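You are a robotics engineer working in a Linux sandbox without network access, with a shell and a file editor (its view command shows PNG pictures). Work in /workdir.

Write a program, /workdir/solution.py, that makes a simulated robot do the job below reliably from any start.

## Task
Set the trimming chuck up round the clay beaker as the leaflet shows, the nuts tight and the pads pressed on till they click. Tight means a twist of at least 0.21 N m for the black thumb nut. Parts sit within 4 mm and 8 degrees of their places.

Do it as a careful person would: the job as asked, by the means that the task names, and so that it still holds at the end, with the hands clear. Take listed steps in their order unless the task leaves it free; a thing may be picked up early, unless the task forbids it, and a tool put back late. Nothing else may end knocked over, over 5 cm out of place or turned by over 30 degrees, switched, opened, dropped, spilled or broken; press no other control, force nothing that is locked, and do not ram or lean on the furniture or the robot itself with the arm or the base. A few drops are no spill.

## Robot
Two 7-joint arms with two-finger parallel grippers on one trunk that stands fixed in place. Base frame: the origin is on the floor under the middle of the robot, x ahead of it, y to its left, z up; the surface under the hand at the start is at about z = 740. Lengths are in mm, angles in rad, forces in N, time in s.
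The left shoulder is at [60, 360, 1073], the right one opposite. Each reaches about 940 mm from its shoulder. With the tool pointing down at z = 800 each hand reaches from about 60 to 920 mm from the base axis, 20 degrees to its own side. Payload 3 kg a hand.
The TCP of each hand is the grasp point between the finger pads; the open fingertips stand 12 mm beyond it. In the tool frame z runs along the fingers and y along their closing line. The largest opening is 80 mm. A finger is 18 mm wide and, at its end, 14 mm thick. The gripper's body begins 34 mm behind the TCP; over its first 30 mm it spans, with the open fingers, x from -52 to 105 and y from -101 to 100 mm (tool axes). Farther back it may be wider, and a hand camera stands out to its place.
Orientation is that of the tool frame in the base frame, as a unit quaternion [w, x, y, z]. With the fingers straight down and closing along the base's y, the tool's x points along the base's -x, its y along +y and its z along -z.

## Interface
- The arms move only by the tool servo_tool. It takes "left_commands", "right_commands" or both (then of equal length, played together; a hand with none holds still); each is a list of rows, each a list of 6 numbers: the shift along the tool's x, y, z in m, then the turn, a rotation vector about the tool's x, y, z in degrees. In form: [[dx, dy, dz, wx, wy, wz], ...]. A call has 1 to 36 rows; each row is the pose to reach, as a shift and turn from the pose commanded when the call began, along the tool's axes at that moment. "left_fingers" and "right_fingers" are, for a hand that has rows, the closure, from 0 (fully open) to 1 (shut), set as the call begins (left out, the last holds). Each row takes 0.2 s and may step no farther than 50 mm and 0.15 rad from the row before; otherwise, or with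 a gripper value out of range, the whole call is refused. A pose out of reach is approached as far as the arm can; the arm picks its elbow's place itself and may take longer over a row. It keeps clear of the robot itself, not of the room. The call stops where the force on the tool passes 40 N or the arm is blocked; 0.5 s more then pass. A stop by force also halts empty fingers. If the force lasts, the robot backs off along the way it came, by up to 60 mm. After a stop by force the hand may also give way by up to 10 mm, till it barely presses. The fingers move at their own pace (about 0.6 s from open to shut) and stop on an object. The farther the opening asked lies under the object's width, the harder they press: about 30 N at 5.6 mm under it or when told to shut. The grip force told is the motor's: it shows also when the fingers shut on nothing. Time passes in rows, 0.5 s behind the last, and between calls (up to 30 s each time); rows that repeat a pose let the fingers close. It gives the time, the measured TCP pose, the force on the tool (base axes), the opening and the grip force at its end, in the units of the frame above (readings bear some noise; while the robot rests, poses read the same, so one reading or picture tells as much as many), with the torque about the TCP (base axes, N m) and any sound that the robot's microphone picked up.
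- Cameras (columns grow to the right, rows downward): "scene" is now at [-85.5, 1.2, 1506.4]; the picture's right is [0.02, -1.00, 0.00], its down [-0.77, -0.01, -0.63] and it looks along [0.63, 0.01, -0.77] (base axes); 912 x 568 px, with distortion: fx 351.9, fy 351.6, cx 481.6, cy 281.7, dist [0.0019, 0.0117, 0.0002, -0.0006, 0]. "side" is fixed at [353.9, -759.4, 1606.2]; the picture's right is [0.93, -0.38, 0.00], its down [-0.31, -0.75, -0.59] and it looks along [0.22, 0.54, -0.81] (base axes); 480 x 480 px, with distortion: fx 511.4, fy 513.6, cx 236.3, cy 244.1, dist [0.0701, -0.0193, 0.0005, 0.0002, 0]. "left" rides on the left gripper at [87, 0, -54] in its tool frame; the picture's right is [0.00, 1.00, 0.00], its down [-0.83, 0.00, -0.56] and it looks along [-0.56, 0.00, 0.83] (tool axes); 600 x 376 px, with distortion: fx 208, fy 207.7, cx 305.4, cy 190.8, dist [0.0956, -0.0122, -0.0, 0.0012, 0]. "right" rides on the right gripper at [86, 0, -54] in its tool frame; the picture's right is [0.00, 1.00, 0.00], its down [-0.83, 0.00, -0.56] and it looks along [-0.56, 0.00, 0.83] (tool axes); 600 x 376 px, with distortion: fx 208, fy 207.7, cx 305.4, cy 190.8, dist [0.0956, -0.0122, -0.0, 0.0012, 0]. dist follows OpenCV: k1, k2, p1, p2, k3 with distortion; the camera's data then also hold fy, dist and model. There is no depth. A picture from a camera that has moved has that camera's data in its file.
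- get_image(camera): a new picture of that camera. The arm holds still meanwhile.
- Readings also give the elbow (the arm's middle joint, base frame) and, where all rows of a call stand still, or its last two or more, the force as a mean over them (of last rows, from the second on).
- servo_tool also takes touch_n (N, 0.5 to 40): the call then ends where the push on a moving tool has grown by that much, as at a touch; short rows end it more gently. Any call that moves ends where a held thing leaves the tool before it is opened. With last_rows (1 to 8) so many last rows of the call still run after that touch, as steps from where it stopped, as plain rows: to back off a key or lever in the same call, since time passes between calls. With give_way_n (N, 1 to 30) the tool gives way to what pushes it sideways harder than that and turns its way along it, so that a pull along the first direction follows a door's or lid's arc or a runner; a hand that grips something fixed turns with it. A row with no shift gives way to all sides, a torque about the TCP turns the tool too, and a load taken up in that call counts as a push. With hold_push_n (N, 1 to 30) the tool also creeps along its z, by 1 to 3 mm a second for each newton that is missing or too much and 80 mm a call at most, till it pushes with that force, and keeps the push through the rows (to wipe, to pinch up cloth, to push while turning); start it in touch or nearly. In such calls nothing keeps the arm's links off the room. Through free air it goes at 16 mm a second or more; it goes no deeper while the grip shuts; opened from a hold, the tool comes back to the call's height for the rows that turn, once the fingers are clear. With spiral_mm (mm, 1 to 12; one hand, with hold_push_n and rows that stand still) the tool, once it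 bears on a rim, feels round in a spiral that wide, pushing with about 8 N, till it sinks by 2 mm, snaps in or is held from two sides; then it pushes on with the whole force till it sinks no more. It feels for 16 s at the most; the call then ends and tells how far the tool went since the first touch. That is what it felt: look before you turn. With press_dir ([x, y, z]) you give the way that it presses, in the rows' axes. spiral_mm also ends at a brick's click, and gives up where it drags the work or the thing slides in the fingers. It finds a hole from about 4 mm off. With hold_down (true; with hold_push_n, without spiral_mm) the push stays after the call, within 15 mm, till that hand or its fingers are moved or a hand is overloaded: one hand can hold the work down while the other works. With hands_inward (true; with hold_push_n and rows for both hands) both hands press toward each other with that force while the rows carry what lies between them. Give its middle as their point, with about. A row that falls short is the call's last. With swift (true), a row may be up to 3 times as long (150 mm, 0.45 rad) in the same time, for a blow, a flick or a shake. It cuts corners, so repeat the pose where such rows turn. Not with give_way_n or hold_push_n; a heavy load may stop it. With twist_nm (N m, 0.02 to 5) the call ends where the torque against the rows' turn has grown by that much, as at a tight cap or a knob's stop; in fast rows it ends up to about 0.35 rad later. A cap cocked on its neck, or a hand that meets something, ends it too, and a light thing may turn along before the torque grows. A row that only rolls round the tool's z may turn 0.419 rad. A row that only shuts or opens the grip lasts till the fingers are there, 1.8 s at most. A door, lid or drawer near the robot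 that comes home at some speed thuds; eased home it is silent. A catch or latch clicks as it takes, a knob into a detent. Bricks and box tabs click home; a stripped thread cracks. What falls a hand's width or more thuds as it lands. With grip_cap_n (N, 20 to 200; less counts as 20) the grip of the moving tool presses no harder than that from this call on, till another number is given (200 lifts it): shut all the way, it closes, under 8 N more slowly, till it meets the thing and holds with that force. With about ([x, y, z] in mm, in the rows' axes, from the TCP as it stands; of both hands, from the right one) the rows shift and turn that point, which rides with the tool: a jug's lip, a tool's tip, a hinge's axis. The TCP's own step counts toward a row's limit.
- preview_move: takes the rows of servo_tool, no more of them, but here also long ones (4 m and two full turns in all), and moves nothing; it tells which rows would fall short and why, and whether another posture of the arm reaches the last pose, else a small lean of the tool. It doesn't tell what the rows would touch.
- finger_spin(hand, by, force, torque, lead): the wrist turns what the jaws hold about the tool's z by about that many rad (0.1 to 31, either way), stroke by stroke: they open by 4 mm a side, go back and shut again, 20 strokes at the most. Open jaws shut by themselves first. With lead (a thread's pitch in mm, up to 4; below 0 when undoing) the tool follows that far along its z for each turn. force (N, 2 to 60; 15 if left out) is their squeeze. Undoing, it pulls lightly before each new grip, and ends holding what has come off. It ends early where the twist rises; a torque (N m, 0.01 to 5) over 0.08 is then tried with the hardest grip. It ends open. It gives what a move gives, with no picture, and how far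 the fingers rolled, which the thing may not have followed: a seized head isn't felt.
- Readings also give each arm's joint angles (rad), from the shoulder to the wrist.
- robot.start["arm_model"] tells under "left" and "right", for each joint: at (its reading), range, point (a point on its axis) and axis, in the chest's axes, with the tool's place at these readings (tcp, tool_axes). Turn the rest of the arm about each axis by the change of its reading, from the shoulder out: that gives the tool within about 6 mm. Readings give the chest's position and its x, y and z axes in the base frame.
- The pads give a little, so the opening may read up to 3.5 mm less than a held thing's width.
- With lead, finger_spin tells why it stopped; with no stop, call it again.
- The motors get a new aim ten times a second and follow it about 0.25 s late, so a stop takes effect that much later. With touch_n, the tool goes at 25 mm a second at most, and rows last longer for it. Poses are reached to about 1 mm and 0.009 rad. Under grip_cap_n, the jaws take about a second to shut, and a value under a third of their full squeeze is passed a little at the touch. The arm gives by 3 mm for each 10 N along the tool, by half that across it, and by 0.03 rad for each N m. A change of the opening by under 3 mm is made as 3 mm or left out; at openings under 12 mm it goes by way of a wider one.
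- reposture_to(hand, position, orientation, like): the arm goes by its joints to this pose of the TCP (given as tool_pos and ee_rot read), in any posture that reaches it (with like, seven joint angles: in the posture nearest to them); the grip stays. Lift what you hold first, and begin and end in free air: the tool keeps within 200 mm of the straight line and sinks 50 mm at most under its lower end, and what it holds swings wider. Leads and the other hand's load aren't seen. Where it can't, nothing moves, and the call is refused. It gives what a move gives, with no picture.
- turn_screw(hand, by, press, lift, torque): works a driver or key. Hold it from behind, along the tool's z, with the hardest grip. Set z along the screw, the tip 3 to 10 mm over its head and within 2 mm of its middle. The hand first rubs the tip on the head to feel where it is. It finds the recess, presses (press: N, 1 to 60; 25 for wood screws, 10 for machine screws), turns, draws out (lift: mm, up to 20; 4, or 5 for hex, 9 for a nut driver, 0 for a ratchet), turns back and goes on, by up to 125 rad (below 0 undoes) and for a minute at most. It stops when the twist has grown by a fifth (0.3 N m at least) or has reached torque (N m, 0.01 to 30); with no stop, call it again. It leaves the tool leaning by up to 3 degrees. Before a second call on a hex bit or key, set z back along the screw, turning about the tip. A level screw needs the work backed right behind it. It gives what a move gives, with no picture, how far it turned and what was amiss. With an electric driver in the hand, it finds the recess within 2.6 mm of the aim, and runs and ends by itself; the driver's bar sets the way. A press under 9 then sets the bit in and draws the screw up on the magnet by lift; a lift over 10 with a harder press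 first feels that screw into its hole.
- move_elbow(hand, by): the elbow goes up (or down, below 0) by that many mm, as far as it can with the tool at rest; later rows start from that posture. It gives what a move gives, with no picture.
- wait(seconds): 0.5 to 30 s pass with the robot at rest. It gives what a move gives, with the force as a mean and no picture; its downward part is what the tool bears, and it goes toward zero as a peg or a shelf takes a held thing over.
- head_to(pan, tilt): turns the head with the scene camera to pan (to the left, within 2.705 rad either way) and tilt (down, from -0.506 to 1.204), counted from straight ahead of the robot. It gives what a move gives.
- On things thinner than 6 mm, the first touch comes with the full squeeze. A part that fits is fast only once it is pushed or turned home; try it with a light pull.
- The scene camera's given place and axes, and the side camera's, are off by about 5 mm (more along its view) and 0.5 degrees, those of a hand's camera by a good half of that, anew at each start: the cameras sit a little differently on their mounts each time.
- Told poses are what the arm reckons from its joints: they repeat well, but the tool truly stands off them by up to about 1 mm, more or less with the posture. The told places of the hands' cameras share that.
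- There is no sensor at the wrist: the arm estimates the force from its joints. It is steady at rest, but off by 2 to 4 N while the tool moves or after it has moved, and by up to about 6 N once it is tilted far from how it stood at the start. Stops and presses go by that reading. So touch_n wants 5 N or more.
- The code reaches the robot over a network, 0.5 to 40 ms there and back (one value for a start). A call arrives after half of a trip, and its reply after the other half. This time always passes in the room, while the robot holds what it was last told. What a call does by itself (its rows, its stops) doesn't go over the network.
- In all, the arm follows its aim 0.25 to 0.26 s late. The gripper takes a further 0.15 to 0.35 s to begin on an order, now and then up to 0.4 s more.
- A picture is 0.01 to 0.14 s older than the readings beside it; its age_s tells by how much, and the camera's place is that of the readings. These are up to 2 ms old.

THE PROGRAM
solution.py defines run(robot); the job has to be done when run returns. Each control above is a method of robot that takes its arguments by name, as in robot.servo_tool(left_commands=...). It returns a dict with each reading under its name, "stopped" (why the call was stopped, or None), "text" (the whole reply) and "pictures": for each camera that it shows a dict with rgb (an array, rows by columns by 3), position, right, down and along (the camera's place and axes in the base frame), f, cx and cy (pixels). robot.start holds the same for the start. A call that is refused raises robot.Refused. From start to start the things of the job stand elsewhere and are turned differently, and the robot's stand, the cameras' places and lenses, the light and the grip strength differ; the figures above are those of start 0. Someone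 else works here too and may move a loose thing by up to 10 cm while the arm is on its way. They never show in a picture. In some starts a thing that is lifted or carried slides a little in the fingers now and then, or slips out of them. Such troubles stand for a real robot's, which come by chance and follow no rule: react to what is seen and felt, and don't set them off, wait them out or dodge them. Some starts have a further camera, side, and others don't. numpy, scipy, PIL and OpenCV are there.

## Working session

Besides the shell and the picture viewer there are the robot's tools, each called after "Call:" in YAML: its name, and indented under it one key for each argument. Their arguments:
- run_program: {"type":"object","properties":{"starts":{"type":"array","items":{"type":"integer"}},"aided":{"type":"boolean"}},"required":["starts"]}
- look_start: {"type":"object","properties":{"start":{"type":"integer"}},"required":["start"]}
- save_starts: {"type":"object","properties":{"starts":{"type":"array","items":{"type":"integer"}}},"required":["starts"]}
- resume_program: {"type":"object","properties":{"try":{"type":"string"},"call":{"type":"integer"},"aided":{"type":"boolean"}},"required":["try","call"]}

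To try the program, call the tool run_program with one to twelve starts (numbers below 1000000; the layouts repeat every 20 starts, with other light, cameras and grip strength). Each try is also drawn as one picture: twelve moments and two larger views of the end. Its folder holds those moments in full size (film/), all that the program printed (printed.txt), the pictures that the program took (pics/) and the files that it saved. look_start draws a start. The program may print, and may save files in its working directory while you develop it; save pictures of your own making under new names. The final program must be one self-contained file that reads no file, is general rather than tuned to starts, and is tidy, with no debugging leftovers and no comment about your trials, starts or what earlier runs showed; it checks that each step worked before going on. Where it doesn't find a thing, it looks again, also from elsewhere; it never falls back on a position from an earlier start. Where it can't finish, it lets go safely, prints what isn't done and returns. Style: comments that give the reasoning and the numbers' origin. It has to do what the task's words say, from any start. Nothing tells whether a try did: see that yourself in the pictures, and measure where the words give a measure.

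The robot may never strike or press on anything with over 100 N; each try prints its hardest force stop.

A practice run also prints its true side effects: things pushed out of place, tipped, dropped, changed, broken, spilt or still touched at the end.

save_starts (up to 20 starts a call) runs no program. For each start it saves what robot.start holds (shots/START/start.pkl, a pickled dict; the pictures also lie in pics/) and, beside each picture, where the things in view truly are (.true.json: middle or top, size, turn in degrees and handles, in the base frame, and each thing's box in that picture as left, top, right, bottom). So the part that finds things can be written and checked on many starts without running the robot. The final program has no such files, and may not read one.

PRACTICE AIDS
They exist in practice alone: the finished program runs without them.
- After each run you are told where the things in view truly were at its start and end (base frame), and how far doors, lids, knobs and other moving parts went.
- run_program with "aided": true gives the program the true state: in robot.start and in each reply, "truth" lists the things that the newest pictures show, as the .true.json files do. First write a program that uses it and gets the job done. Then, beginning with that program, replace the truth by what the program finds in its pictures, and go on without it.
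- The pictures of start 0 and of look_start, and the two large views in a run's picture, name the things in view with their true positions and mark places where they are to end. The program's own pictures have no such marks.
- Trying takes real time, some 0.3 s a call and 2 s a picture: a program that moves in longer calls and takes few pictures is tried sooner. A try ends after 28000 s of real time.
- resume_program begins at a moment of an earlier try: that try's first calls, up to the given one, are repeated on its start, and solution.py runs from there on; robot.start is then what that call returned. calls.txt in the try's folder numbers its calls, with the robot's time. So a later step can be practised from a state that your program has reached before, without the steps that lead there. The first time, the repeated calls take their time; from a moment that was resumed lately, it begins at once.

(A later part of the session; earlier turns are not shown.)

```bash
cd /workdir && cat src/50_finding.py; cat dbg.py; cat tmp/tw.py tmp/tw2.py
```

```text
# ----------------------------------------------------------------------------
# Finding things
# ----------------------------------------------------------------------------

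CELL = 3.0
SURE = 0.62  # a part in plain view scores 0.6 to 0.9; wood grain, shadows and wrong poses stay under 0.5
JUST_LEFT = 0.28  # this is enough for a part that the hand itself has left there


def level_grid(low, high, height):
    x, y = np.meshgrid(np.arange(low[0], high[0], CELL), np.arange(low[1], high[1], CELL), indexing='ij')
    return np.stack([x, y, np.full_like(x, height)], -1)


def level_map(grid, views, images, masks):
    """The mean over the views of what their images show at a level grid, and how many views see each cell."""
    total = weight = 0
    for view, image, mask in zip(views, images, masks):
        uv = view.project(grid)
        seen = view.contains(uv) & (sample(mask, uv) == 0)
        total, weight = total + seen * sample(image, uv), weight + seen
    return total / np.maximum(weight, 1), weight


def spots(values, seen, inner, outer, strictness=1.0):
    """How far the values in an inner ring round each cell exceed those in an outer one (pairs of radii)."""
    size = int(outer[1] / CELL)
    radii = CELL * np.hypot(*np.mgrid[-size:size + 1, -size:size + 1])
    means = []
    for start, end in (inner, outer):
        kernel = (radii >= start) & (radii <= end)
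        kernel, weight = (kernel / kernel.sum()).astype(np.float32), (seen > 0).astype(np.float32)
        means.append(cv2.filter2D(weight * values.astype(np.float32), -1, kernel)
                     / np.maximum(cv2.filter2D(weight, -1, kernel), 0.5))
    return means[0] - strictness * means[1]


def peaks(grid, values, apart, least):
    """The grid's places with the highest values, highest first."""
    values = values.copy()
    while values.max() > least:
        place = grid[np.unravel_index(values.argmax(), values.shape)]
        yield place
        values[np.linalg.norm(grid - place, axis=-1) < apart] = least


def find_plate(views, low, high):
    """The plate is a disc that gives more blue light than the wood round it. Gives how well it fits, and it."""
    grid = level_grid(np.subtract(low, 160), np.add(high, 160), PLATE_TOP)
    blues = [np.log(view.rgb[..., 2] + np.float32(6)) for view in views]
    values, seen = level_map(grid, views, [blue - np.median(blue) for blue in blues],
                             [view.cover(view.screens, 3) for view in views])
    inside = ((grid[..., :2] >= low) & (grid[..., :2] <= high)).all(-1)
    found = []
    for place in itertools.islice(peaks(grid, inside * spots(values, seen, (100, 119), (121, 140)), 40, 0.02), 3):
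        plate = fit(Body(PLATE, pose(place)), views, springs((9, 9, 0.01), 0.01), reaches=(7, 5, 3), coarse=True)
        turns = [Body(PLATE, plate.frame @ pose(rotation=turn(Z, yaw))) for yaw in range(-60, 60, 3)]
        plate = max(turns, key=lambda body: agreement(body, views, coarse=True, slack=2))
        plate = fit(plate, views, springs((5, 5, 0.01), (0.01, 0.01, 3)), reaches=(3, 2), coarse=True)
        found.append((agreement(plate, views, coarse=True, slack=2), plate))
    return max(found, key=lambda pair: pair[0], default=(0, None))


def white_of(view, plate):
    """The colour of the bare plate in this camera, as gains of red, green and blue."""
    points = to_world(plate.frame, level_grid((-70, -70), (70, 70), 0))
    colour = np.median(sample(view.rgb, view.project(points)).reshape(-1, 3), 0)
    return colour / colour[1]


def largest_patch(mask):
    labels, count = ndimage.label(ndimage.binary_opening(mask, iterations=3))
    return labels == 1 + np.bincount(labels.ravel(), minlength=2)[1:].argmax()


class Bench:
    """What is known of the things on the bench."""

    def __init__(self, plate):
        self.plate, self.loose, self.fitted = plate, [], []
        self.board = pose((*plate.frame[:2, 3], BOARD_TOP), turn(Z, heading(plate.frame[:3, 0])))
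        self.floors = [Body(Shape(Block((-2000, -2000, 0), (2000, 2000, TABLE_TOP))), np.eye(4)),
                       Body(Shape(Block((*BOARD_LOW, -12), (*BOARD_HIGH, 0))), self.board)]
        self.holders = [Body(RACK, self.board)] + [Body(PEG, self.board @ pose(at)) for at in PEGS]
        self.bystanders, self.failed_picks = [], []

    def things(self, *without):
        """All that can hide a part."""
        return [body for body in [self.plate, *self.holders, *self.loose, *self.fitted] if body not in without]

    def obstacles(self, *without):
        return self.floors + self.bystanders + self.things(*without)

    def missing(self, kind):
        return kind.count - sum(body.kind is kind for body in self.loose + self.fitted)

    def stowed(self, kind):
        """The parts of this kind as they would sit in those of their holders that are vacant."""
        seats = [self.board @ pose(seat) for seat in {POST: RACK_HOLES, WASHER: PEGS + 12 * Z}[kind]]
        seats += [jaw.frame @ pose(JAW_POST_HOLE * X) for jaw in self.fitted if jaw.kind is JAW and kind is POST]
        return [part for part in (Body(kind.shape, seat, kind) for seat in seats)
                if all(np.linalg.norm(part.middle - body.middle) > 8 for body in self.loose + self.fitted)]

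    def loosen(self, part):
        self.fitted.remove(part)
        self.loose.append(part)
        part.least_score = JUST_LEFT

    def move_plate(self, frame):
        """The plate lies loose, and what is fitted goes with it."""
        for body in self.fitted:
            body.frame = frame @ inverse(self.plate.frame) @ body.frame
        self.plate.frame = frame

    def note_bystanders(self, scene):
        """Finds the cloth and the leaflet in the scene camera's view."""
        middle = self.board[:2, 3]
        grid = level_grid(middle + (-200, -600), middle + (350, 750), TABLE_TOP + 2)
        uv = scene.project(grid)
        cloth = largest_patch(sample(scene.likeness('orange'), uv) > 0.5)
        if cloth.sum() * CELL ** 2 > 100 ** 2:
            self.bystanders.append(Body(Shape(Heap(grid, cloth, slope=0.7)), np.eye(4)))
        # The leaflet's foot is the near border of the large white or grey patch behind the board.
        paper = np.maximum(sample(scene.likeness('grey'), uv), sample(scene.likeness('white'), uv)) > 0.5
        paper = largest_patch(paper & (grid[..., 0] > middle[0] + BOARD_HIGH[0]) & (np.abs(grid[..., 1] - middle[1]) < 550))
        columns = np.flatnonzero(paper.any(0))
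        foot = pose(to_world(self.board, (BOARD_HIGH[0] + 10, -240, TABLE_TOP - BOARD_TOP)))
        if len(columns) * CELL > 300:
            x, y, _ = grid[paper.argmax(0)[columns], columns].T
            slope, intercept = stats.siegelslopes(x, y)
            along = y[np.abs(slope * y + intercept - x) < 8]
            centre = (along.min() + along.max()) / 2
            foot = pose((slope * centre + intercept, centre, TABLE_TOP), turn(Z, -np.degrees(np.arctan(slope))))
        self.bystanders.append(Body(LEAFLET, foot))

    def is_open(self, points):
        """Whether the points lie over the table, but not by or under the leaflet."""
        xy = to_local(self.board, points)[..., :2]
        behind, aside, _ = np.moveaxis(to_local(self.bystanders[-1].frame, points), -1, 0)
        return ((xy > TABLE_LOW + 6) & (xy < TABLE_HIGH - 6)).all(-1) & ((behind < -10) | (np.abs(aside) > 240))

    def ground(self, points):
        """The height of a fitted part, the plate, a peg's shoulder, the rack, the board or the table under the points."""
        xy = to_local(self.board, points)[..., :2]
        on_plate = np.linalg.norm((points - self.plate.middle)[..., :2], axis=-1) < 120
        on_peg, in_hole = (np.any([np.linalg.norm(xy - at[:2], axis=-1) < radius for at in centres], 0)
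                           for centres, radius in ((PEGS, 7), (RACK_HOLES, 6)))
        on_rack = ((xy > RACK.low[:2]) & (xy < RACK.high[:2])).all(-1) & ~in_hole
        on_board = ((xy > BOARD_LOW) & (xy < BOARD_HIGH)).all(-1)
        heights = np.select([on_plate, on_peg, on_rack, on_board],
                            [PLATE_TOP + SEAT, BOARD_TOP + 12, BOARD_TOP + RACK.high[2], BOARD_TOP], TABLE_TOP)
        for body in self.fitted if on_plate.any() else ():
            across = (points - body.top)[..., :2] @ body.frame[:2, :2] / body.shape.high[:2]
            under = np.linalg.norm(across, np.inf if body.kind is JAW else 2, axis=-1) < 1
            heights = np.maximum(heights, under * body.top[2])
        return heights

    def rested(self, kind, place, rotation):
        """A part turned so, with its middle over the place, on the ground. What isn't under its middle can't bear it."""
        body = Body(kind.shape, pose(place - rotation @ kind.shape.middle, rotation), kind)
        body.frame[2, 3] += np.max(np.minimum(self.ground(body.skin), max(self.ground(place), BOARD_TOP)) - body.skin[:, 2])
        return body

    def guesses(self, kind, place):
        """The ways in which a part may rest here: upright, tilted over the board's edge, leaning, lying or upside down."""
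        around = place + 0.8 * kind.shape.radius * np.array([X, Y, -X, -Y])
        drop = (self.ground(around).max() - self.ground(around)) @ unit(around - place)
        tilts = [turn(unit(np.cross(Z, drop)), tilt) for tilt in (0, 12, 24)] if np.linalg.norm(drop) > 1 else [np.eye(3)]
        if kind is JAW:
            rotations = [tilt @ turn(Z, yaw) for tilt in tilts + [turn(X, 0)] for yaw in range(0, 180, 10)]
            rotations += [turn(Z, yaw) @ turn(lean) for lean in (90 * X, 25 * Y, -25 * Y) for yaw in range(0, 180, 10)]
        else:
            sideways = {NUT: (65, 90), MAT: (25, 50), WASHER: (20, 60), POST: (68, 90), CONE: (105,)}.get(kind, (90,))
            rotations = tilts + [turn(Z, yaw) @ turn(Y, tilt) for tilt in sideways for yaw in range(0, 360, 15)]
            rotations += [] if kind.reversible else [turn(Y, 180)]
        return [self.rested(kind, place, rotation) for rotation in rotations]


def reversed_pose(body, axis):
    """The body turned by half a turn about one of its axes, through its middle."""
    flip = turn(axis, 180)
    return Body(body.shape, body.frame @ pose(body.shape.middle - flip @ body.shape.middle, flip), body.kind)


@functools.lru_cache(8)
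def background(bench, view):
    """The floor and the leaflet, which are as grey as some of the parts."""
    return ~bench.is_open(view.on_level(TABLE_TOP)) | view.cover(bench.bystanders[-1:])


class Search:
    """The search for one kind of part in some views, among other things that are known.

    Those are blanked out, except the bare plate and the fitted parts under the level, on which the part may lie.
    """

    def __init__(self, bench, kind, views, others, level):
        self.bench, self.kind, self.views, self.others = bench, kind, views, others
        beneath = [body for body in bench.fitted if body.top[2] < level and body.kind.shade != kind.shade]
        known = [Body(PINS_AND_RAILS, body.frame) if body is bench.plate else body for body in others if body not in beneath]
        alike = [bench.plate] if kind.colour in ('grey', 'white') else []
        self.outline_masks = {view: view.cover(known + view.screens, 1) | background(bench, view) for view in views}
        self.masks = {view: mask | view.cover(alike, 1) for view, mask in self.outline_masks.items()}

    def mirrors(self, middle):
        """Whether the part's colour tells nothing here: steel looks like the plate, and a standing post mirrors the wood."""
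        return (self.kind in STEEL) & (middle[..., 2] > BOARD_TOP + 18)

    def places(self, low, high):
        """Patches of the kind's colour and about its size."""
        shape, colour = self.kind.shape, self.kind.colour
        grid = level_grid(low, high, 0)
        grid[..., 2] = np.maximum(self.bench.ground(grid), BOARD_TOP - 6) + min(shape.high[2], self.kind.width) / 2
        values, seen = level_map(grid, self.views, [view.likeness(colour) for view in self.views], self.masks.values())
        scores = spots(values, seen, (0, self.kind.width / 2), (shape.radius, shape.radius + 12), 1.5)
        return (place for place in peaks(grid, scores, shape.radius, 0.08)
                if all(body.distance(place[None])[0] > 0 for body in self.bench.bystanders))

    def outlined(self, place, rotation):
        """How clear the outline of the part, turned so, is at best in a 60 mm tile round the place, and the part there."""
        shape, middles = self.kind.shape, place + level_grid((-30, -30), (30, 30), 0).reshape(-1, 3)
        middles[:, 2] = self.bench.ground(middles) + np.abs(rotation[2]) @ (shape.high - shape.middle)
        # Within the tile the part is seen from about one side, so the same edges make its outline.
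        body = Body(shape, pose(middles.mean(0) - rotation @ shape.middle, rotation))
        shifts = middles - body.middle
        clarity = np.hstack([view.edge_clarity(body, shifts, mask) for view, mask in self.outline_masks.items()])
        merit = np.nansum(clarity, 1) / (np.isfinite(clarity).sum(1) + 30)
        return merit.max(), Body(shape, shifted(body.frame, shifts[merit.argmax()]), self.kind)

    def outlines(self):
        """Steel parts on or near the plate, the rack and the pegs, by their outline alone; the clearest first."""
        rotations = [np.eye(3)] + [turn(Z, yaw) @ turn(Y, 90) for yaw in range(0, 180, 9) if self.kind is POST]
        found = [self.outlined(to_world(self.bench.board, (x, y, 0)), rotation)
                 for x in range(-150, 151, 60) for y in range(-390, 151, 60) for rotation in rotations]
        return [body for _, body in sorted(found, key=lambda pair: -pair[0])]

    def patches(self, body, view):
        """In a window round the body: the pixels of its outline, and those of its colour in or near that."""
        inside = view.cover([body])
        x, y, width, height = cv2.boundingRect(inside)
        rim = 2 + min(width, height) // 4
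        window = np.s_[max(y - rim, 0):y + height + rim, max(x - rim, 0):x + width + rim]
        free, near = 1 - self.masks[view][window], cv2.dilate(inside[window], np.ones((2 * rim + 1,) * 2))
        return np.float32(inside[window] * free), view.likeness(self.kind.colour)[window] * free * near

    def overlap(self, body, views):
        """Intersection over union of the two patches."""
        patches = [self.patches(body, view) for view in views]
        return sum(np.sum(a * b) for a, b in patches) / (sum(np.sum(np.maximum(a, b)) for a, b in patches) + 20)

    def centred(self, body, views):
        """The body, slid over the ground till the middles of the two patches meet."""
        for _ in range(6):
            rows, offsets = [1e-3 * np.eye(2)], [np.zeros(2)]
            for view in views:
                moments = [cv2.moments(patch) for patch in self.patches(body, view)]
                if min(m['m00'] for m in moments) > 10:
                    outline, colour = (np.array([m['m10'], m['m01']]) / m['m00'] for m in moments)
                    rows.append(np.transpose(view.project(body.middle + [X, Y]) - view.project(body.middle)))
                    offsets.append(colour - outline)
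            step = np.linalg.lstsq(np.vstack(rows), np.concatenate(offsets), rcond=None)[0]
            body = self.bench.rested(self.kind, body.middle + (*step, 0), body.frame[:3, :3])
            if np.linalg.norm(step) < 1:
                break
        return body

    def score(self, body, views):
        """Edges and colour count alike.

        A part is unlikely to float, to stand on its head, to sink into things, or to be where the fingers found nothing.
        """
        room = clearance(body.skin, self.bench.floors + self.others, 8)
        doubt = 0.15 * ramp(room, 1.5, 8) + 0.035 * (body.axis[2] < -0.7) + 0.3 * ramp(-room, 2, 7)
        doubt += 0.04 * sum(np.linalg.norm(pick[:3, 3] - body.middle) < 40 for pick in self.bench.failed_picks)
        doubt += not self.bench.is_open(body.middle)
        edges, colour = agreement(body, views, self.others, coarse=True), self.overlap(body, views)
        return (edges + max(colour, edges * self.mirrors(body.middle))) / 2 - doubt

    def best_views(self, place, count=3):
        masks = self.outline_masks if self.mirrors(place) else self.masks

        def worth(view):
            uv = view.project(place + self.kind.shape.radius * np.array([X, Y, -X, -Y, 0 * Z]))
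            return np.mean(view.contains(uv) & (sample(masks[view], uv) == 0)) / np.linalg.norm(view.eye - place)
        return [view for view in sorted(self.views, key=worth, reverse=True)[:count] if worth(view) > 0]

    def refined(self, body, views, reaches=(4, 3, 2, 1.3)):
        body = fit(body, views, springs((5, 5, 1.5), 8), self.others, reaches, coarse=True)
        if self.kind is POST and abs(body.axis[2]) < 0.5:  # its long sides fit anywhere along it
            slid = [Body(body.shape, shifted(body.frame, way * body.axis), POST) for way in range(-24, 25, 3)]
            body = fit(max(slid, key=lambda body: self.score(body, views)), views, springs(2, 4), self.others, (2, 1.3), True)
        return body

    def part_at(self, place, also):
        """How well the likeliest of the usual poses near the place and of some more fits, and the part in that pose."""
        views = self.best_views(place)
        for _ in range(2):
            guesses = sorted(self.bench.guesses(self.kind, place), key=lambda body: -self.overlap(body, views))
            standing = {body.axis[2] > 0: body for body in guesses[::-1] if abs(body.axis[2]) > 0.99}
            guesses = [self.centred(body, views) for body in dict.fromkeys([*standing.values(), *guesses[:5]])]
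            place = max(guesses, key=lambda body: self.overlap(body, views)).middle
        best = max([self.refined(body, views) for body in [*also, *guesses]], key=lambda body: self.score(body, views))
        if self.kind is JAW or not self.kind.reversible:
            bodies = [best, self.refined(reversed_pose(best, Z if self.kind is JAW else X), views, (2, 1.3))]
            best = max(bodies, key=lambda body: self.score(body, views))
        return self.score(best, views), best

    def trials(self, low, high, ruled_out):
        """The same for each likely place in a stretch of the bench."""
        def untried(place):
            return all(np.linalg.norm(place - at) > 20 for at in ruled_out)

        for body in self.bench.stowed(self.kind) + self.outlines()[:80] if self.kind in STEEL else ():
            if untried(body.middle):
                views = self.best_views(body.middle)
                yield self.score(body := self.refined(body, views), views), body
        for place in itertools.islice(filter(untried, self.places(low, high)), 5):
            yield self.part_at(place, [self.outlined(place, np.eye(3))[1]])  # a neighbour may have the same colour

    def measured(self, body):
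        """The part, fitted finely. If it about stands upright, or as a post about lies flat, it does so exactly."""
        views, ground = self.best_views(body.middle), self.bench.ground(body.middle + 3 * np.array([X, Y, -X, -Y]))
        free = fit(body, views, springs((2, 2, 1), 4), self.others, reaches=(1.5, 1))
        if angle(free.axis, Z) < 10 and np.ptp(ground) == 0 and abs(free.frame[2, 3] - ground[0]) < 4:
            level = Body(body.shape, pose((*free.frame[:2, 3], ground[0]), swing(free.axis, Z) @ free.frame[:3, :3]), self.kind)
        elif self.kind is POST and abs(free.axis[2]) < 0.07 and abs(free.middle[2] - ground[0] - 4) < 2.5:
            level = self.bench.rested(POST, free.middle, swing(free.axis, free.axis * (1, 1, 0)) @ free.frame[:3, :3])
        else:
            return free
        return fit(level, views, springs((2, 2, 0.1), (0.05, 0.05, 3)), self.others, reaches=(1.5, 1, 1))


def likeliest_part(bench, kind, views, low, high, ruled_out=()):
    """How well the likeliest part of this kind fits that isn't known yet, and that part. It may lie on the chuck."""
    best = 0, None
    for level in (0, np.inf) if bench.fitted else (0,):
        for trial in Search(bench, kind, views, bench.things(), level).trials(low, high, ruled_out):
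            best = max(best, trial, key=lambda pair: pair[0])
            if best[0] > SURE:
                return best
    return best


# ---- development logging (not part of the final program)
import sys as _sys, time as _time, pickle as _pickle
np.set_printoptions(precision=1,suppress=True,linewidth=200)
_LOG=open('log.txt','w'); _N=[0,0]; _ST={'depth':0,'truth':None}
def log(*a): print(f'{_N[0]:4d}'+' '*_ST['depth'],*a,file=_LOG,flush=True)
def _nm(x):
    if isinstance(x,Plan): return f'{x.arm.side} {x.part.kind.name} at {x.part.middle} cost {x.cost:.1f} lean {angle(x.pick[:3,2],-Z):.0f} b {angle((inverse(x.part.frame)@x.pick)[:3,2],-Z):.0f} open {x.opening} to {x.frame[:3,3]}'
    if isinstance(x,Body): return f'{x.kind.name if x.kind else "-"}{x.middle} t{angle(x.axis,Z):.0f}'
    if isinstance(x,Arm): return x.side
    if isinstance(x,Place): return f'{x.kind.name}@{x.frame[:3,3]}'
    if isinstance(x,(float,np.floating)): return f'{x:.2f}'
    if isinstance(x,(View,np.ndarray)): return ''
    return str(x)[:60]
def _wrap(cls,name):
    f=getattr(cls,name)
    def g(self,*a,**k):
        log('>',name,*map(_nm,a)); _ST['depth']+=1; t=_time.process_time()
        try:
            r=f(self,*a,**k)
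            if r is not None: log('=',_nm(r),*([_nm(a[0])] if name=='inspect' else []),*_AG[:4]); _AG.clear()
            return r
        except Exception as e: log('!!',repr(e),*_AG[:6]); _AG.clear(); raise
        finally: _ST['depth']-=1
    setattr(cls,name,g)
for _n in ('take_stock','inspect','calibrate'): _wrap(Lookout,_n)
for _n in ('move_toward','take','put','confirm','tighten','press_pad','fit_pad','set_aside','lay_down'): _wrap(Job,_n)
def _tight(self,nut,place,f=Job.tighten):
    _ST['st']=[]
    try: return f(self,nut,place)
    finally: log('strokes',''.join(_ST['st']),'nut z',nut.frame[2,3].round(1))
Job.tighten=_tight
def _look(self,arm,*more,f=Job.look_at_chuck):
    b=[x.frame.copy() for x in (self.bench.plate,*more) if x.shape]; v=f(self,arm,*more); B=self.bench
    o=B.things()+([arm.held()] if arm.load else [])
    log('chuck',*[f'{x.kind.name if x.kind else "plate"} {strain_of(x.frame,f0,x.shape.middle)} a{agreement(x,[v],[y for y in o if y is not x]):.2f}' for x,f0 in zip(dict.fromkeys(x for x in (B.plate,*more) if x.shape),b)])
    return v
Job.look_at_chuck=_look
def _hold(self,arm,view,missed,f=Job.measure_hold):
    b=arm.load.frame; f(self,arm,view,missed); h=arm.held(); t=''
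    if h.kind is PAD: h.shape=Shape(Squashed(*PAD.shape.solids, arm.load.frame[1, :3], min(arm.opening / PAD.width, 1)))
    if _ST['truth']:
        c=min(_ST['truth'],key=lambda t:np.linalg.norm(h.middle-t.get('centre',(0,0,0)))); t=f"truth {h.middle-c['centre']} tilt {angle(h.axis,Z):.1f}/{c.get('tilt')}" if np.linalg.norm(h.middle-c['centre'])<15 else ''
    log('hold',strain_of(arm.load.frame,b,h.shape.middle),f'a{agreement(h,[view]):.2f}',t)
Job.measure_hold=_hold
def _score(self,body,views,f=Search.score):
    r=f(self,body,views)
    if _sys._getframe(1).f_code.co_name=='take': log('last look',f'{r:.2f}',_nm(body))
    return r
Search.score=_score
_AG=[]
def _agree(*a,f=agreement,**k):
    r=f(*a,**k); n=[_sys._getframe(i).f_code.co_name for i in (1,2)]
    if n[0]=='confirm' or n[0]=='<listcomp>' and n[1]=='confirm' or 'tighten' in n and n[0]=='<lambda>' or n[0]=='calibrate': _AG.append(f'{r:.2f}@{a[0].frame[2,3]:.0f}')
    return r
agreement=_agree
class _Robot:
    def __init__(s,r): s.r=r; s.start=r.start; s.Refused=r.Refused
    def __getattr__(s,name):
        def g(**k):
            _N[0]+=1
            r=getattr(s.r,name)(**k)
            if 'truth' in r: _ST['truth']=r['truth']
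            if name=='get_image':
                _N[1]+=1; h=k['camera']; p=r['pictures'][h]
                if h!='scene' and _ST.get('job'):
                    J=_ST['job']; a=J.arms[h=='right']; B=J.bench
                    if _N[1]%80==0: _ST['pk']=open(f'views{_N[1]}.pkl','wb')
                    _pickle.dump(dict(by=[b.frame for b in B.bystanders if b.shape is LEAFLET],pic={x:y for x,y in p.items() if x!='rgb'},jpg=cv2.imencode('.png',np.asarray(p['rgb']))[1],side=h,mount=a.mount,told=a.told_mount,white=a.white,opening=a.opening,truth=r.get('truth'),
                        load=a.load and (a.load.kind.name,a.load.frame),plate=B.plate.frame,board=B.board,loose=[(b.kind.name,b.frame) for b in B.loose],fitted=[(b.kind.name,b.frame) for b in B.fitted],n=_N[0]),_ST['pk']); _ST['pk'].flush()
                log('. pic',_N[1],h); return r
            h='left' if 'left_commands' in k or k.get('hand')=='left' else 'right'
            ex=[l[:150] for l in r['text'].split('\n') if l.startswith(('heard','stopped')) or 'spiral' in l or 'short' in l or 'touch' in l]
            o={x:(round(y,2) if isinstance(y,float) else y) for x,y in k.items() if not x.endswith('commands') and x!='press_dir'}
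            if 'twist_nm' in k: _ST.setdefault('st',[]).append('S' if r['stopped'] else '-')
            if name!='head_to': log('.',name[:5],h[0],len(k.get(h+'_commands',[])),f"t{r['t']:.0f}",np.array(r[h+'_tool_pos']),'F',np.array(r[h+'_force']),f"Tz{r[h+'_torque'][2]:.2f} w{r[h+'_opening']} y{heading(qp(r[h+'_ee_rot'])[:,1])-90:.2f}",o or '',ex or '')
            return r
        return g
def qp(q): return Rotation.from_quat([*q[1:],q[0]]).as_matrix()
def _init(self,robot,f=Lookout.__init__): f(self,robot); _ST['job']=self; _ST['pk']=open('views.pkl','wb')
Lookout.__init__=_init
def run(robot,f=run):
    t=_time.process_time()
    f(_Robot(robot)); print('calls',_N,'cpu',round(_time.process_time()-t))
import glob,re,sys,numpy as np
for f in sorted(sum((glob.glob(f'runs/{p}*/log.txt') for p in sys.argv[1:]),[])):
    L=open(f).read().split('\n'); on=False
    for i,l in enumerate(L):
        if '> tighten' in l: on=True; out=[]; turned=0; ys=[]; slow=0
        if not on: continue
        if ' strokes ' in l: on=False; print(f[5:17],l.split('strokes')[1],' '.join(out)); continue
        m=re.search(r'Tz(\S+) w(\S+) y(\S+)',l)
        if not m: continue
        tz,w,y=map(float,m.groups())
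        if 'grip_cap' in l: ys=[y]; slow=0; T=[tz]
        elif "fingers': 0.51" in l and ys:
            sp=(ys[-1]-y+180)%360-180; turned+=(ys[0]-ys[-1]+90)%360-90
            if slow: out.append(f'[{turned:.0f} n{slow} s{sp:.2f} T{T[-1]-tz:.2f}]')
            ys=[]
        elif ys: ys.append(y); T.append(tz); slow+='twist_nm' not in l
import glob,re,sys,numpy as np
for f in sorted(sum((glob.glob(f'runs/{p}*/log.txt') for p in sys.argv[1:]),[])):
    L=open(f).read().split('\n'); on=False
    for i,l in enumerate(L):
        if '> tighten' in l: on=True; out=[]; turned=0; ys=[]; slow=0
        if not on: continue
        if ' strokes ' in l:
            on=False; print(f[5:17]); [print('    ',o) for t,o in out if t>2120]; continue
        m=re.search(r'Tz(\S+) w(\S+) y(\S+)',l)
        if not m: continue
        tz,w,y=map(float,m.groups())
        if 'grip_cap' in l: ys=[y]; slow=0; T=[tz]; W=[w]
        elif "fingers': 0.51" in l and ys:
            sp=(ys[-1]-y+180)%360-180; d=(ys[0]-ys[-1]+90)%360-90; turned+=d
            if slow:
                lag=[(yy-ys[0]+3*k+180)%360-180 for k,yy in enumerate(ys)]
                out.append((turned,f'slow lag '+' '.join(f'{x:.1f}' for x in lag[1:][-8:])+f' | w {W[0]}..'+' '.join(f'{x:.1f}' for x in W[1:][-3:])+' | T '+' '.join(f'{x:.2f}' for x in T[-6:])+f' > {tz:.2f} s{sp:.2f}'))
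            else: out.append((turned,f'fast {d:.0f} w {W[0]}>{W[-1]} T {T[0]}>{T[-1]}>{tz} s{sp:.2f}'))
            ys=[]
        elif ys: ys.append(y); T.append(tz); W.append(w); slow+='twist_nm' not in l
```

```bash
cd /workdir && ./py tmp/tw.py 024 028 | cut -c1-230; ./py tmp/tw2.py 028 | cut -c1-200 | head -150
```

```text
024_start40/  -------------S nut z 803.7 [2244 n5 s0.62 T0.37]
024_start40/  -------------S nut z 803.6 [2211 n1 s1.03 T0.42]
024_start40/  --------------S nut z 803.3 [2298 n20 s0.00 T0.00] [2365 n4 s0.51 T0.22]
024_start41/  --------------------S nut z 804.0 [2175 n1 s0.60 T0.19]
024_start41/  ----S----SS--S nut z 803.4 [717 n20 s0.00 T0.02] [1577 n21 s0.00 T0.05] [1727 n20 s0.00 T0.01] [2204 n13 s0.99 T0.30]
024_start41/  -------------SSS nut z 804.0 [2249 n14 s0.48 T0.43] [2257 n2 s-0.12 T0.53] [2263 n1 s0.57 T0.35]
024_start43/  --S--S-S-----S nut z 803.9 [455 n20 s0.00 T0.01] [919 n21 s0.00 T-0.08] [1238 n20 s0.00 T0.02] [2201 n12 s0.58 T0.16]
024_start43/  -------------S nut z 804.7 [2205 n6 s0.58 T0.33]
024_start43/  ----SS-------S nut z 804.7 [760 n20 s0.01 T-0.07] [934 n21 s-0.05 T0.02] [2226 n11 s1.17 T0.37]
024_start47/  S--SS----------S nut z 803.3 [129 n21 s0.00 T-0.12] [561 n20 s0.00 T-0.03] [728 n20 s-0.03 T0.01] [2216 n8 s0.57 T0.35]
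024_start47/  --S-----------S nut z 804.1 [396 n20 s0.00 T0.04] [2212 n3 s0.98 T0.36]
024_start47/  -------S-----S nut z 803.1 [1278 n20 s0.00 T0.01] [2171 n3 s0.69 T0.22]
024_start48/  S-----SSS-----SS nut z 803.8 [210 n20 s0.00 T0.03] [1138 n20 s0.00 T-0.05] [1251 n21 s0.00 T-0.11] [1321 n21 s0.00 T0.00] [2176 n7 s0.47 T0.21] [2206 n9 s0.57 T0.25]
024_start48/  ---------S----SS nut z 804.2 [1538 n20 s0.00 T0.02] [2205 n5 s0.45 T0.42] [2234 n5 s0.57 T0.26]
024_start48/  --S--S-----S-SS nut z 803.9 [444 n20 s0.00 T0.03] [911 n20 s0.00 T-0.02] [1806 n20 s0.09 T-0.09] [2089 n20 s0.00 T0.01] [2200 n4 s0.50 T0.10]
024_start49/  --S-S--------SS nut z 803.8 [485 n20 s0.00 T0.00] [743 n21 s0.00 T0.00] [2090 n21 s0.00 T-0.01] [2185 n4 s1.15 T0.33]
024_start49/  S------S------S nut z 804.3 [84 n21 s0.00 T0.02] [1158 n20 s0.00 T0.03] [2179 n7 s0.70 T0.28]
024_start49/  -------------S nut z 804.7 [2179 n3 s0.80 T0.18]
024_start52/  -------------S nut z 803.9 [2211 n4 s0.98 T0.40]
024_start52/  ---------S--S-S nut z 804.1 [1565 n20 s0.00 T0.01] [1996 n20 s0.00 T-0.09] [2184 n5 s0.51 T0.51]
024_start52/  -------------SS nut z 804.4 [2177 n2 s0.46 T0.27] [2195 n4 s0.93 T0.44]
024_start53/  -----------S-S nut z 803.9 [1898 n21 s0.00 T0.00] [2207 n6 s1.13 T0.67]
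024_start53/  -------------S nut z 804.3 [2199 n5 s1.02 T0.53]
024_start53/  -------------S nut z 803.4 [2179 n2 s0.57 T0.22]
024_start54/  -------------S nut z 803.7 [2198 n6 s0.68 T0.20]
024_start54/  -------------S nut z 804.1 [2191 n3 s0.61 T0.22]
024_start54/  -------------S nut z 803.2 [2213 n4 s0.69 T0.32]
024_start57/  ------S----------------S nut z 804.6 [655 n20 s0.00 T0.04] [2149 n8 s0.52 T0.11]
024_start57/  --S-------S--SS nut z 804.4 [399 n21 s0.00 T0.04] [1692 n20 s0.00 T-0.01] [2085 n21 s0.00 T-0.05] [2197 n1 s0.61 T0.15]
024_start57/  -----------S-S nut z 803.3 [1882 n20 s0.00 T-0.04] [2222 n8 s0.92 T0.46]
024_start58/  -------------SS nut z 803.9 [2209 n14 s0.47 T0.42] [2222 n4 s1.03 T0.53]
024_start58/  --S---------S-S nut z 804.1 [413 n21 s0.00 T0.07] [1938 n20 s0.00 T0.05] [2167 n3 s0.81 T0.26]
024_start58/  --------S----S nut z 803.7 [1465 n20 s0.00 T-0.01] [2207 n10 s0.70 T0.35]
024_start59/  -S--S-----S-S-SS nut z 803.7 [290 n21 s0.00 T0.00] [689 n20 s0.00 T0.01] [1679 n20 s0.00 T0.02] [1975 n20 s0.00 T0.01] [2188 n9 s0.46 T0.33] [2192 n1 s0.57 T0.32]
024_start59/  -------------S nut z 804.2 [2213 n3 s0.98 T0.44]
024_start59/  -----S--S--S-S nut z 804.5 [976 n21 s0.00 T0.09] [1439 n21 s0.00 T0.01] [1868 n20 s0.00 T0.01] [2182 n4 s0.57 T0.43]
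028_start120  --------S--S-SSSSS nut z 803.7 [1449 n20 s0.00 T0.02] [1953 n21 s0.00 T-0.03] [2171 n4 s0.11 T0.28] [2200 n5 s0.11 T0.23] [2219 n6 s0.47 T0.49] [2234 n5 s0.11 T0.27] [2268 n6 s0.62 T0.38]
028_start120  -------------S nut z 803.4 [2188 n4 s1.13 T0.62]
028_start120  -------------S nut z 804.9 [2204 n11 s0.62 T0.31]
028_start121  ------------------------S nut z 803.7 [2154 n8 s0.92 T0.55]
028_start121  ---S----S----SSSSS nut z 804.2 [621 n20 s0.00 T0.01] [1388 n21 s0.00 T0.05] [2182 n4 s0.12 T0.20] [2202 n1 s0.46 T0.19] [2222 n6 s0.46 T0.13] [2265 n8 s0.45 T0.31] [2298 n1 s1.15 T0.62]
028_start121  -------------SS nut z 803.9 [2194 n1 s0.48 T0.25] [2199 n1 s0.59 T0.35]
028_start123  -------------S nut z 803.7 [2222 n17 s0.62 T0.34]
028_start123  S-------------S nut z 804.1 [82 n20 s0.00 T0.05] [2190 n5 s0.51 T0.21]
028_start123  -------------S nut z 803.0 [2220 n10 s0.58 T0.36]
028_start124  -----S--------S nut z 804.0 [876 n20 s0.00 T-0.03] [2203 n6 s0.51 T0.47]
028_start124  S-S--S------S nut z 804.7 [220 n20 s0.10 T-0.01] [600 n20 s0.00 T0.14] [1047 n20 s-0.16 T-0.01] [2187 n10 s0.59 T0.18]
028_start124  --S-----------S nut z 803.9 [405 n21 s0.00 T-0.04] [2185 n2 s0.61 T0.25]
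028_start125  ----S--S-S-S-S nut z 804.0 [795 n20 s0.00 T0.02] [1337 n21 s0.00 T0.00] [1682 n21 s0.00 T-0.05] [1979 n20 s0.00 T-0.01] [2220 n6 s0.51 T0.29]
028_start125  -------------S nut z 803.8 [2209 n12 s0.62 T0.39]
028_start125  S----SS----S nut z 804.4 [173 n20 s0.00 T-0.12] [1033 n20 s0.00 T0.00] [1115 n20 s0.00 T0.06] [1956 n20 s0.48 T-0.03]
028_start127  -S--S------S---S nut z 803.6 [318 n20 s0.00 T-0.12] [710 n21 s0.00 T0.15] [1674 n21 s0.00 T-0.16] [2203 n9 s0.83 T0.44]
028_start127  -------------SS nut z 802.9 [2193 n3 s0.15 T0.53] [2209 n3 s0.98 T0.45]
028_start127  -------------S nut z 803.6 [2198 n5 s1.15 T0.69]
028_start129  SS-S nut z 808.3 [219 n20 s0.00 T0.05] [384 n20 s0.10 T0.01] [664 n21 s0.52 T0.03]
028_start129  --S nut z 806.5 [430 n21 s0.51 T0.06]
028_start129  --S---SSS---SS nut z 803.3 [411 n20 s0.00 T-0.01] [971 n21 s0.41 T-0.04] [1149 n21 s0.00 T0.01] [1315 n21 s0.00 T0.01] [1985 n21 s0.10 T0.07] [2179 n13 s0.51 T0.37]
028_start129  -------------SS nut z 803.1 [2171 n1 s0.47 T0.35] [2174 n1 s1.16 T0.45]
028_start131  ----------S--S nut z 803.9 [1805 n20 s0.00 T-0.04] [2220 n10 s0.59 T0.26]
028_start131  ----S--------S nut z 804.1 [823 n20 s0.00 T0.01] [2214 n4 s0.80 T0.42]
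028_start131  -------------S nut z 803.6 [2186 n3 s1.05 T0.23]
028_start132  --------SS--SS nut z 804.6 [1355 n21 s0.00 T0.03] [1531 n20 s0.00 T0.01] [2055 n20 s0.00 T0.01] [2223 n9 s0.52 T-0.01]
028_start132  -------------S nut z 804.2 [2184 n3 s1.16 T0.34]
028_start132  -------------SS nut z 803.7 [2207 n3 s0.45 T0.20] [2229 n4 s0.57 T0.38]
028_start136  -------------S nut z 804.3 [2186 n3 s0.62 T0.45]
028_start136  --S----------S nut z 804.3 [417 n21 s0.00 T0.00] [2187 n4 s1.09 T0.38]
028_start136  -------------S nut z 802.8 [2185 n3 s0.57 T0.09]
028_start138  -------------S nut z 804.1 [2219 n2 s1.15 T0.22]
028_start138  -------------S nut z 803.9 [2260 n17 s0.57 T0.29]
028_start138  -------------S nut z 804.5 [2212 n7 s0.58 T0.34]
028_start120
     fast 47 w 27.3>27.0 T 0.01>0.04>-0.05 s0.00
     slow lag 0.1 0.4 0.6 0.8 | w 27.3..27.0 27.0 27.0 | T -0.24 0.15 0.02 0.23 0.30 > 0.02 s0.11
     fast 15 w 28.5>27.0 T -0.03>-0.45>-0.01 s0.00
     slow lag 0.6 0.4 0.3 -0.0 0.8 | w 28.8..27.9 27.3 27.0 | T -0.01 0.26 0.13 0.20 -0.03 0.26 > 0.03 s0.11
     fast 2 w 28.8>28.2 T 0.01>-0.23>0.1 s-0.47
     slow lag 0.5 0.0 0.2 0.5 0.6 0.7 | w 28.5..27.0 27.0 27.0 | T 0.06 -0.05 -0.12 0.34 0.25 0.41 > -0.08 s0.47
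     fast 1 w 28.8>28.5 T -0.2>-0.31>-0.08 s-0.47
     slow lag 0.2 0.4 0.0 0.5 0.9 | w 28.5..27.3 27.0 27.0 | T -0.32 0.01 -0.02 -0.24 0.22 0.29 > 0.02 s0.11
     fast 16 w 28.8>27.0 T -0.17>-0.52>-0.1 s-0.77
     slow lag 0.0 0.2 -0.2 -0.2 -0.2 0.4 | w 28.8..27.6 27.3 27.0 | T -0.01 0.21 0.13 -0.12 -0.05 0.37 > -0.01 s0.62
028_start120
     fast 95 w 28.5>28.2 T 0.08>-0.06>-0.05 s0.11
     slow lag 0.4 0.6 0.6 0.8 | w 27.3..27.3 27.3 27.3 | T -0.06 0.39 0.45 0.59 0.62 > 0.00 s1.13
028_start120
     fast 91 w 29.1>29.1 T 0.15>-0.11>0.12 s-0.48
     slow lag 0.5 0.4 0.4 0.3 0.2 0.1 -0.4 0.5 | w 29.1..27.9 27.3 27.0 | T 0.47 0.23 0.16 0.29 0.05 0.39 > 0.08 s0.62
028_start121
     fast 22 w 27.4>27.0 T 0.04>-0.47>-0.1 s-0.68
     slow lag 0.4 0.4 0.1 0.3 0.1 -0.2 0.2 1.0 | w 29.0..27.5 27.2 27.0 | T 0.10 0.02 -0.18 -0.13 0.05 0.27 > -0.28 s0.92
028_start121
     fast 143 w 27.5>27.2 T -0.14>-0.19>-0.14 s0.00
     slow lag -0.2 -0.1 0.3 0.5 | w 28.3..27.4 27.2 27.2 | T 0.10 -0.09 -0.18 0.11 0.18 > -0.02 s0.12
     fast 17 w 28.6>27.0 T -0.1>-0.4>-0.08 s-0.12
     slow lag 0.7 | w 29.0..29.0 | T -0.28 0.05 > -0.14 s0.46
     fast 4 w 29.0>28.0 T -0.23>0.02>0.02 s0.00
     slow lag 0.2 0.0 0.3 0.6 0.5 0.8 | w 28.5..27.2 27.2 27.0 | T -0.11 -0.33 -0.20 -0.07 0.04 0.00 > -0.13 s0.46
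     fast 19 w 29.0>27.0 T 0.03>-0.42>-0.19 s0.00
     slow lag 0.1 -0.1 0.0 -0.2 -0.5 -0.0 0.1 0.5 | w 29.1..27.2 27.0 27.0 | T 0.15 -0.15 -0.10 0.05 0.21 0.24 > -0.07 s0.45
     fast 31 w 29.1>27.2 T -0.13>-0.26>0.01 s-1.03
     slow lag 0.9 | w 28.8..29.0 | T 0.10 0.40 > -0.22 s1.15
028_start121
     fast 112 w 29.0>29.1 T 0.02>-0.23>0.03 s-0.83
     slow lag 0.9 | w 27.0..27.0 | T 0.09 0.35 > 0.10 s0.48
     fast 3 w 27.4>27.0 T -0.07>-0.14>0.03 s-0.36
     slow lag 0.8 | w 27.4..27.2 | T -0.04 0.39 > 0.04 s0.59
028_start123
     fast 92 w 28.7>28.1 T -0.04>0.1>0.04 s0.00
     slow lag 0.5 0.1 0.0 0.1 0.1 -0.0 -0.3 0.5 | w 27.7..27.7 27.4 27.1 | T 0.10 -0.05 -0.05 -0.08 -0.16 0.36 > 0.02 s0.62
028_start123
     fast 160 w 29.0>29.0 T -0.01>0.08>0.05 s0.00
     fast 13 w 28.1>27.1 T -0.02>0.25>0.18 s0.00
     slow lag 0.4 0.1 0.4 0.2 0.8 | w 28.7..27.7 27.1 27.1 | T -0.01 0.19 0.07 -0.02 0.11 0.33 > 0.12 s0.51
028_start123
     fast 109 w 27.7>27.1 T -0.09>-0.13>0.09 s-0.16
     slow lag 0.1 -0.2 -0.2 -0.3 -0.2 0.2 0.2 0.5 | w 29.0..27.1 27.1 27.1 | T 0.03 -0.16 -0.16 0.03 0.15 0.35 > -0.01 s0.58
028_start124
     fast 160 w 27.7>27.5 T 0.02>0.02>0.02 s0.00
     fast 29 w 29.0>28.8 T 0.14>-0.17>0.06 s-0.25
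     slow lag 0.5 0.3 0.3 0.0 0.3 0.7 | w 29.0..27.5 27.4 27.2 | T 0.36 0.07 0.20 0.16 0.19 0.64 > 0.17 s0.51
028_start124
     fast 150 w 27.9>27.4 T -0.1>-0.03>-0.03 s0.00
     slow lag 0.5 0.7 0.6 0.1 0.3 0.2 0.5 0.7 | w 29.0..27.4 27.4 27.4 | T 0.05 -0.10 -0.08 -0.03 0.22 0.18 > 0.00 s0.59
028_start124
     fast 160 w 28.4>28.3 T 0.1>0.31>0.0 s-0.45
     fast 15 w 28.6>28.4 T 0.12>0.16>0.21 s0.00
     slow lag -0.1 0.7 | w 27.7..27.4 27.2 | T 0.06 -0.02 0.25 > 0.00 s0.61
028_start125
     fast 161 w 29.1>29.1 T 0.12>0.2>0.18 s0.00
     fast 63 w 28.3>27.4 T 0.2>-0.42>-0.05 s-0.48
     slow lag 0.4 0.5 -0.1 0.3 0.0 0.7 | w 29.1..28.0 27.4 27.4 | T 0.16 0.35 0.08 0.01 0.06 0.35 > 0.06 s0.51
028_start125
     fast 96 w 29.1>29.4 T -0.01>-0.15>0.04 s-0.58
     slow lag 0.2 0.3 0.0 -0.1 0.0 0.2 0.4 0.7 | w 29.1..27.4 27.4 27.4 | T 0.07 0.02 -0.15 -0.13 0.30 0.30 > -0.09 s0.62
028_start125
028_start127
     fast 71 w 28.1>27.3 T 0.08>0.21>0.08 s0.00
     slow lag 0.3 0.3 -0.0 -0.1 -0.0 -0.3 0.1 0.8 | w 29.1..27.8 27.3 27.0 | T 0.10 -0.06 0.19 0.26 0.27 0.67 > 0.23 s0.83
028_start127
     fast 106 w 29.1>29.1 T 0.03>-0.12>0.1 s-0.61
     slow lag 0.5 0.5 1.0 | w 27.3..27.3 27.3 27.3 | T 0.36 0.19 0.29 0.54 > 0.01 s0.15
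     fast 8 w 28.1>27.3 T -0.19>-0.47>-0.03 s-0.87
     slow lag -0.0 0.1 1.0 | w 28.1..27.8 27.3 27.3 | T -0.09 -0.13 -0.09 0.65 > 0.20 s0.98
028_start127
     fast 105 w 29.1>29.1 T 0.09>-0.07>0.06 s-0.57
     slow lag 0.5 0.4 0.6 0.7 0.9 | w 27.3..27.3 27.3 27.6 | T 0.30 0.23 0.30 0.42 0.37 0.80 > 0.11 s1.15
028_start129
028_start129
028_start129
     fast 156 w 28.8>28.8 T 0.12>0.21>0.2 s0.00
     slow lag 0.1 0.3 0.3 0.6 0.7 0.6 0.5 0.8 | w 27.2..27.2 27.2 27.2 | T 0.22 0.20 0.33 0.46 0.38 0.44 > 0.07 s0.51
028_start129
     fast 91 w 28.8>28.4 T -0.01>-0.15>-0.05 s0.00
     slow lag 0.7 | w 28.0..28.0 | T 0.10 0.27 > -0.08 s0.47
     fast 0 w 27.6>27.2 T -0.11>-0.07>0.05 s0.00
     slow lag 0.9 | w 27.2..27.2 | T 0.01 0.34 > -0.11 s1.16
028_start131
     fast 159 w 29.2>29.2 T 0.06>0.06>0.07 s0.00
     fast 66 w 28.0>27.2 T 0.1>0.09>0.26 s0.00
     slow lag 0.1 -0.1 0.1 -0.1 0.3 0.5 0.5 0.8 | w 29.2..27.2 27.2 27.2 | T 0.00 -0.11 0.05 -0.08 0.31 0.25 > -0.01 s0.59
028_start131
     fast 100 w 27.8>27.2 T -0.13>-0.48>-0.09 s-0.73
     slow lag 0.1 0.1 0.6 1.0 | w 28.4..27.4 27.2 27.2 | T -0.01 -0.01 -0.06 0.29 0.40 > -0.02 s0.80
028_start131
     fast 98 w 29.2>29.0 T -0.15>-0.24>-0.25 s0.00
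     slow lag 0.5 0.5 0.7 | w 28.0..28.0 28.2 28.2 | T -0.06 0.24 0.24 0.11 > -0.12 s1.05
028_start132
     fast 142 w 29.3>29.0 T 0.16>0.03>0.23 s-0.45
     slow lag 0.5 0.3 0.1 0.1 0.1 -0.3 -0.4 0.3 | w 29.3..27.8 27.4 27.1 | T 0.19 0.12 0.09 0.29 0.07 0.32 > 0.33 s0.52
028_start132
     fast 96 w 27.1>27.1 T 0.27>-0.01>0.18 s-0.15
     slow lag -0.2 0.5 0.7 | w 27.8..27.4 27.1 27.1 | T 0.11 0.16 0.56 0.69 > 0.35 s1.16
028_start132
     fast 118 w 29.3>29.0 T 0.04>-0.03>0.07 s-0.51
     slow lag 0.6 0.6 0.7 | w 27.4..27.1 27.1 27.1 | T -0.12 0.25 0.20 0.14 > -0.06 s0.45
     fast 12 w 28.3>27.1 T -0.09>-0.27>0.1 s-0.45
     slow lag -0.1 -0.1 -0.2 0.7 | w 28.6..27.8 27.4 27.1 | T 0.06 -0.02 -0.13 -0.02 0.44 > 0.06 s0.57
028_start136
     fast 97 w 28.9>28.9 T 0.09>-0.22>-0.1 s0.00
     slow lag 0.4 0.5 0.7 | w 28.9..28.9 28.9 28.9 | T 0.15 0.20 0.33 0.77 > 0.32 s0.62
028_start136
     fast 159 w 28.9>28.9 T 0.13>-0.21>0.11 s-0.46
     slow lag 0.0 0.6 0.6 0.9 | w 27.5..27.0 27.0 27.0 | T 0.15 0.28 0.22 0.42 0.44 > 0.06 s1.09
028_start136
     fast 98 w 27.8>27.0 T -0.03>-0.37>-0.09 s0.00
     slow lag 0.1 0.1 0.7 | w 28.1..27.8 27.3 27.0 | T -0.21 0.16 -0.23 0.14 > 0.05 s0.57
028_start138
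     fast 133 w 29.2>27.2 T 0.25>0.01>0.11 s-0.41
     slow lag 0.5 0.9 | w 27.2..27.2 27.2 | T 0.39 0.63 0.44 > 0.22 s1.15
028_start138
     fast 129 w 29.2>27.2 T 0.01>-0.16>0.07 s-0.51
     slow lag -0.0 -0.3 0.1 -0.3 -0.6 -0.3 -0.4 0.5 | w 27.9..27.9 27.5 27.2 | T 0.14 -0.11 -0.17 -0.11 -0.18 0.16 > -0.13 s0.57
028_start138
     fast 111 w 27.2>27.2 T 0.3>0.02>0.36 s-0.56
     slow lag 0.5 0.5 0.3 0.1 0.2 0.1 0.8 | w 29.2..27.9 27.5 27.2 | T 0.17 0.24 0.25 0.36 0.20 0.69 > 0.35 s0.58
```

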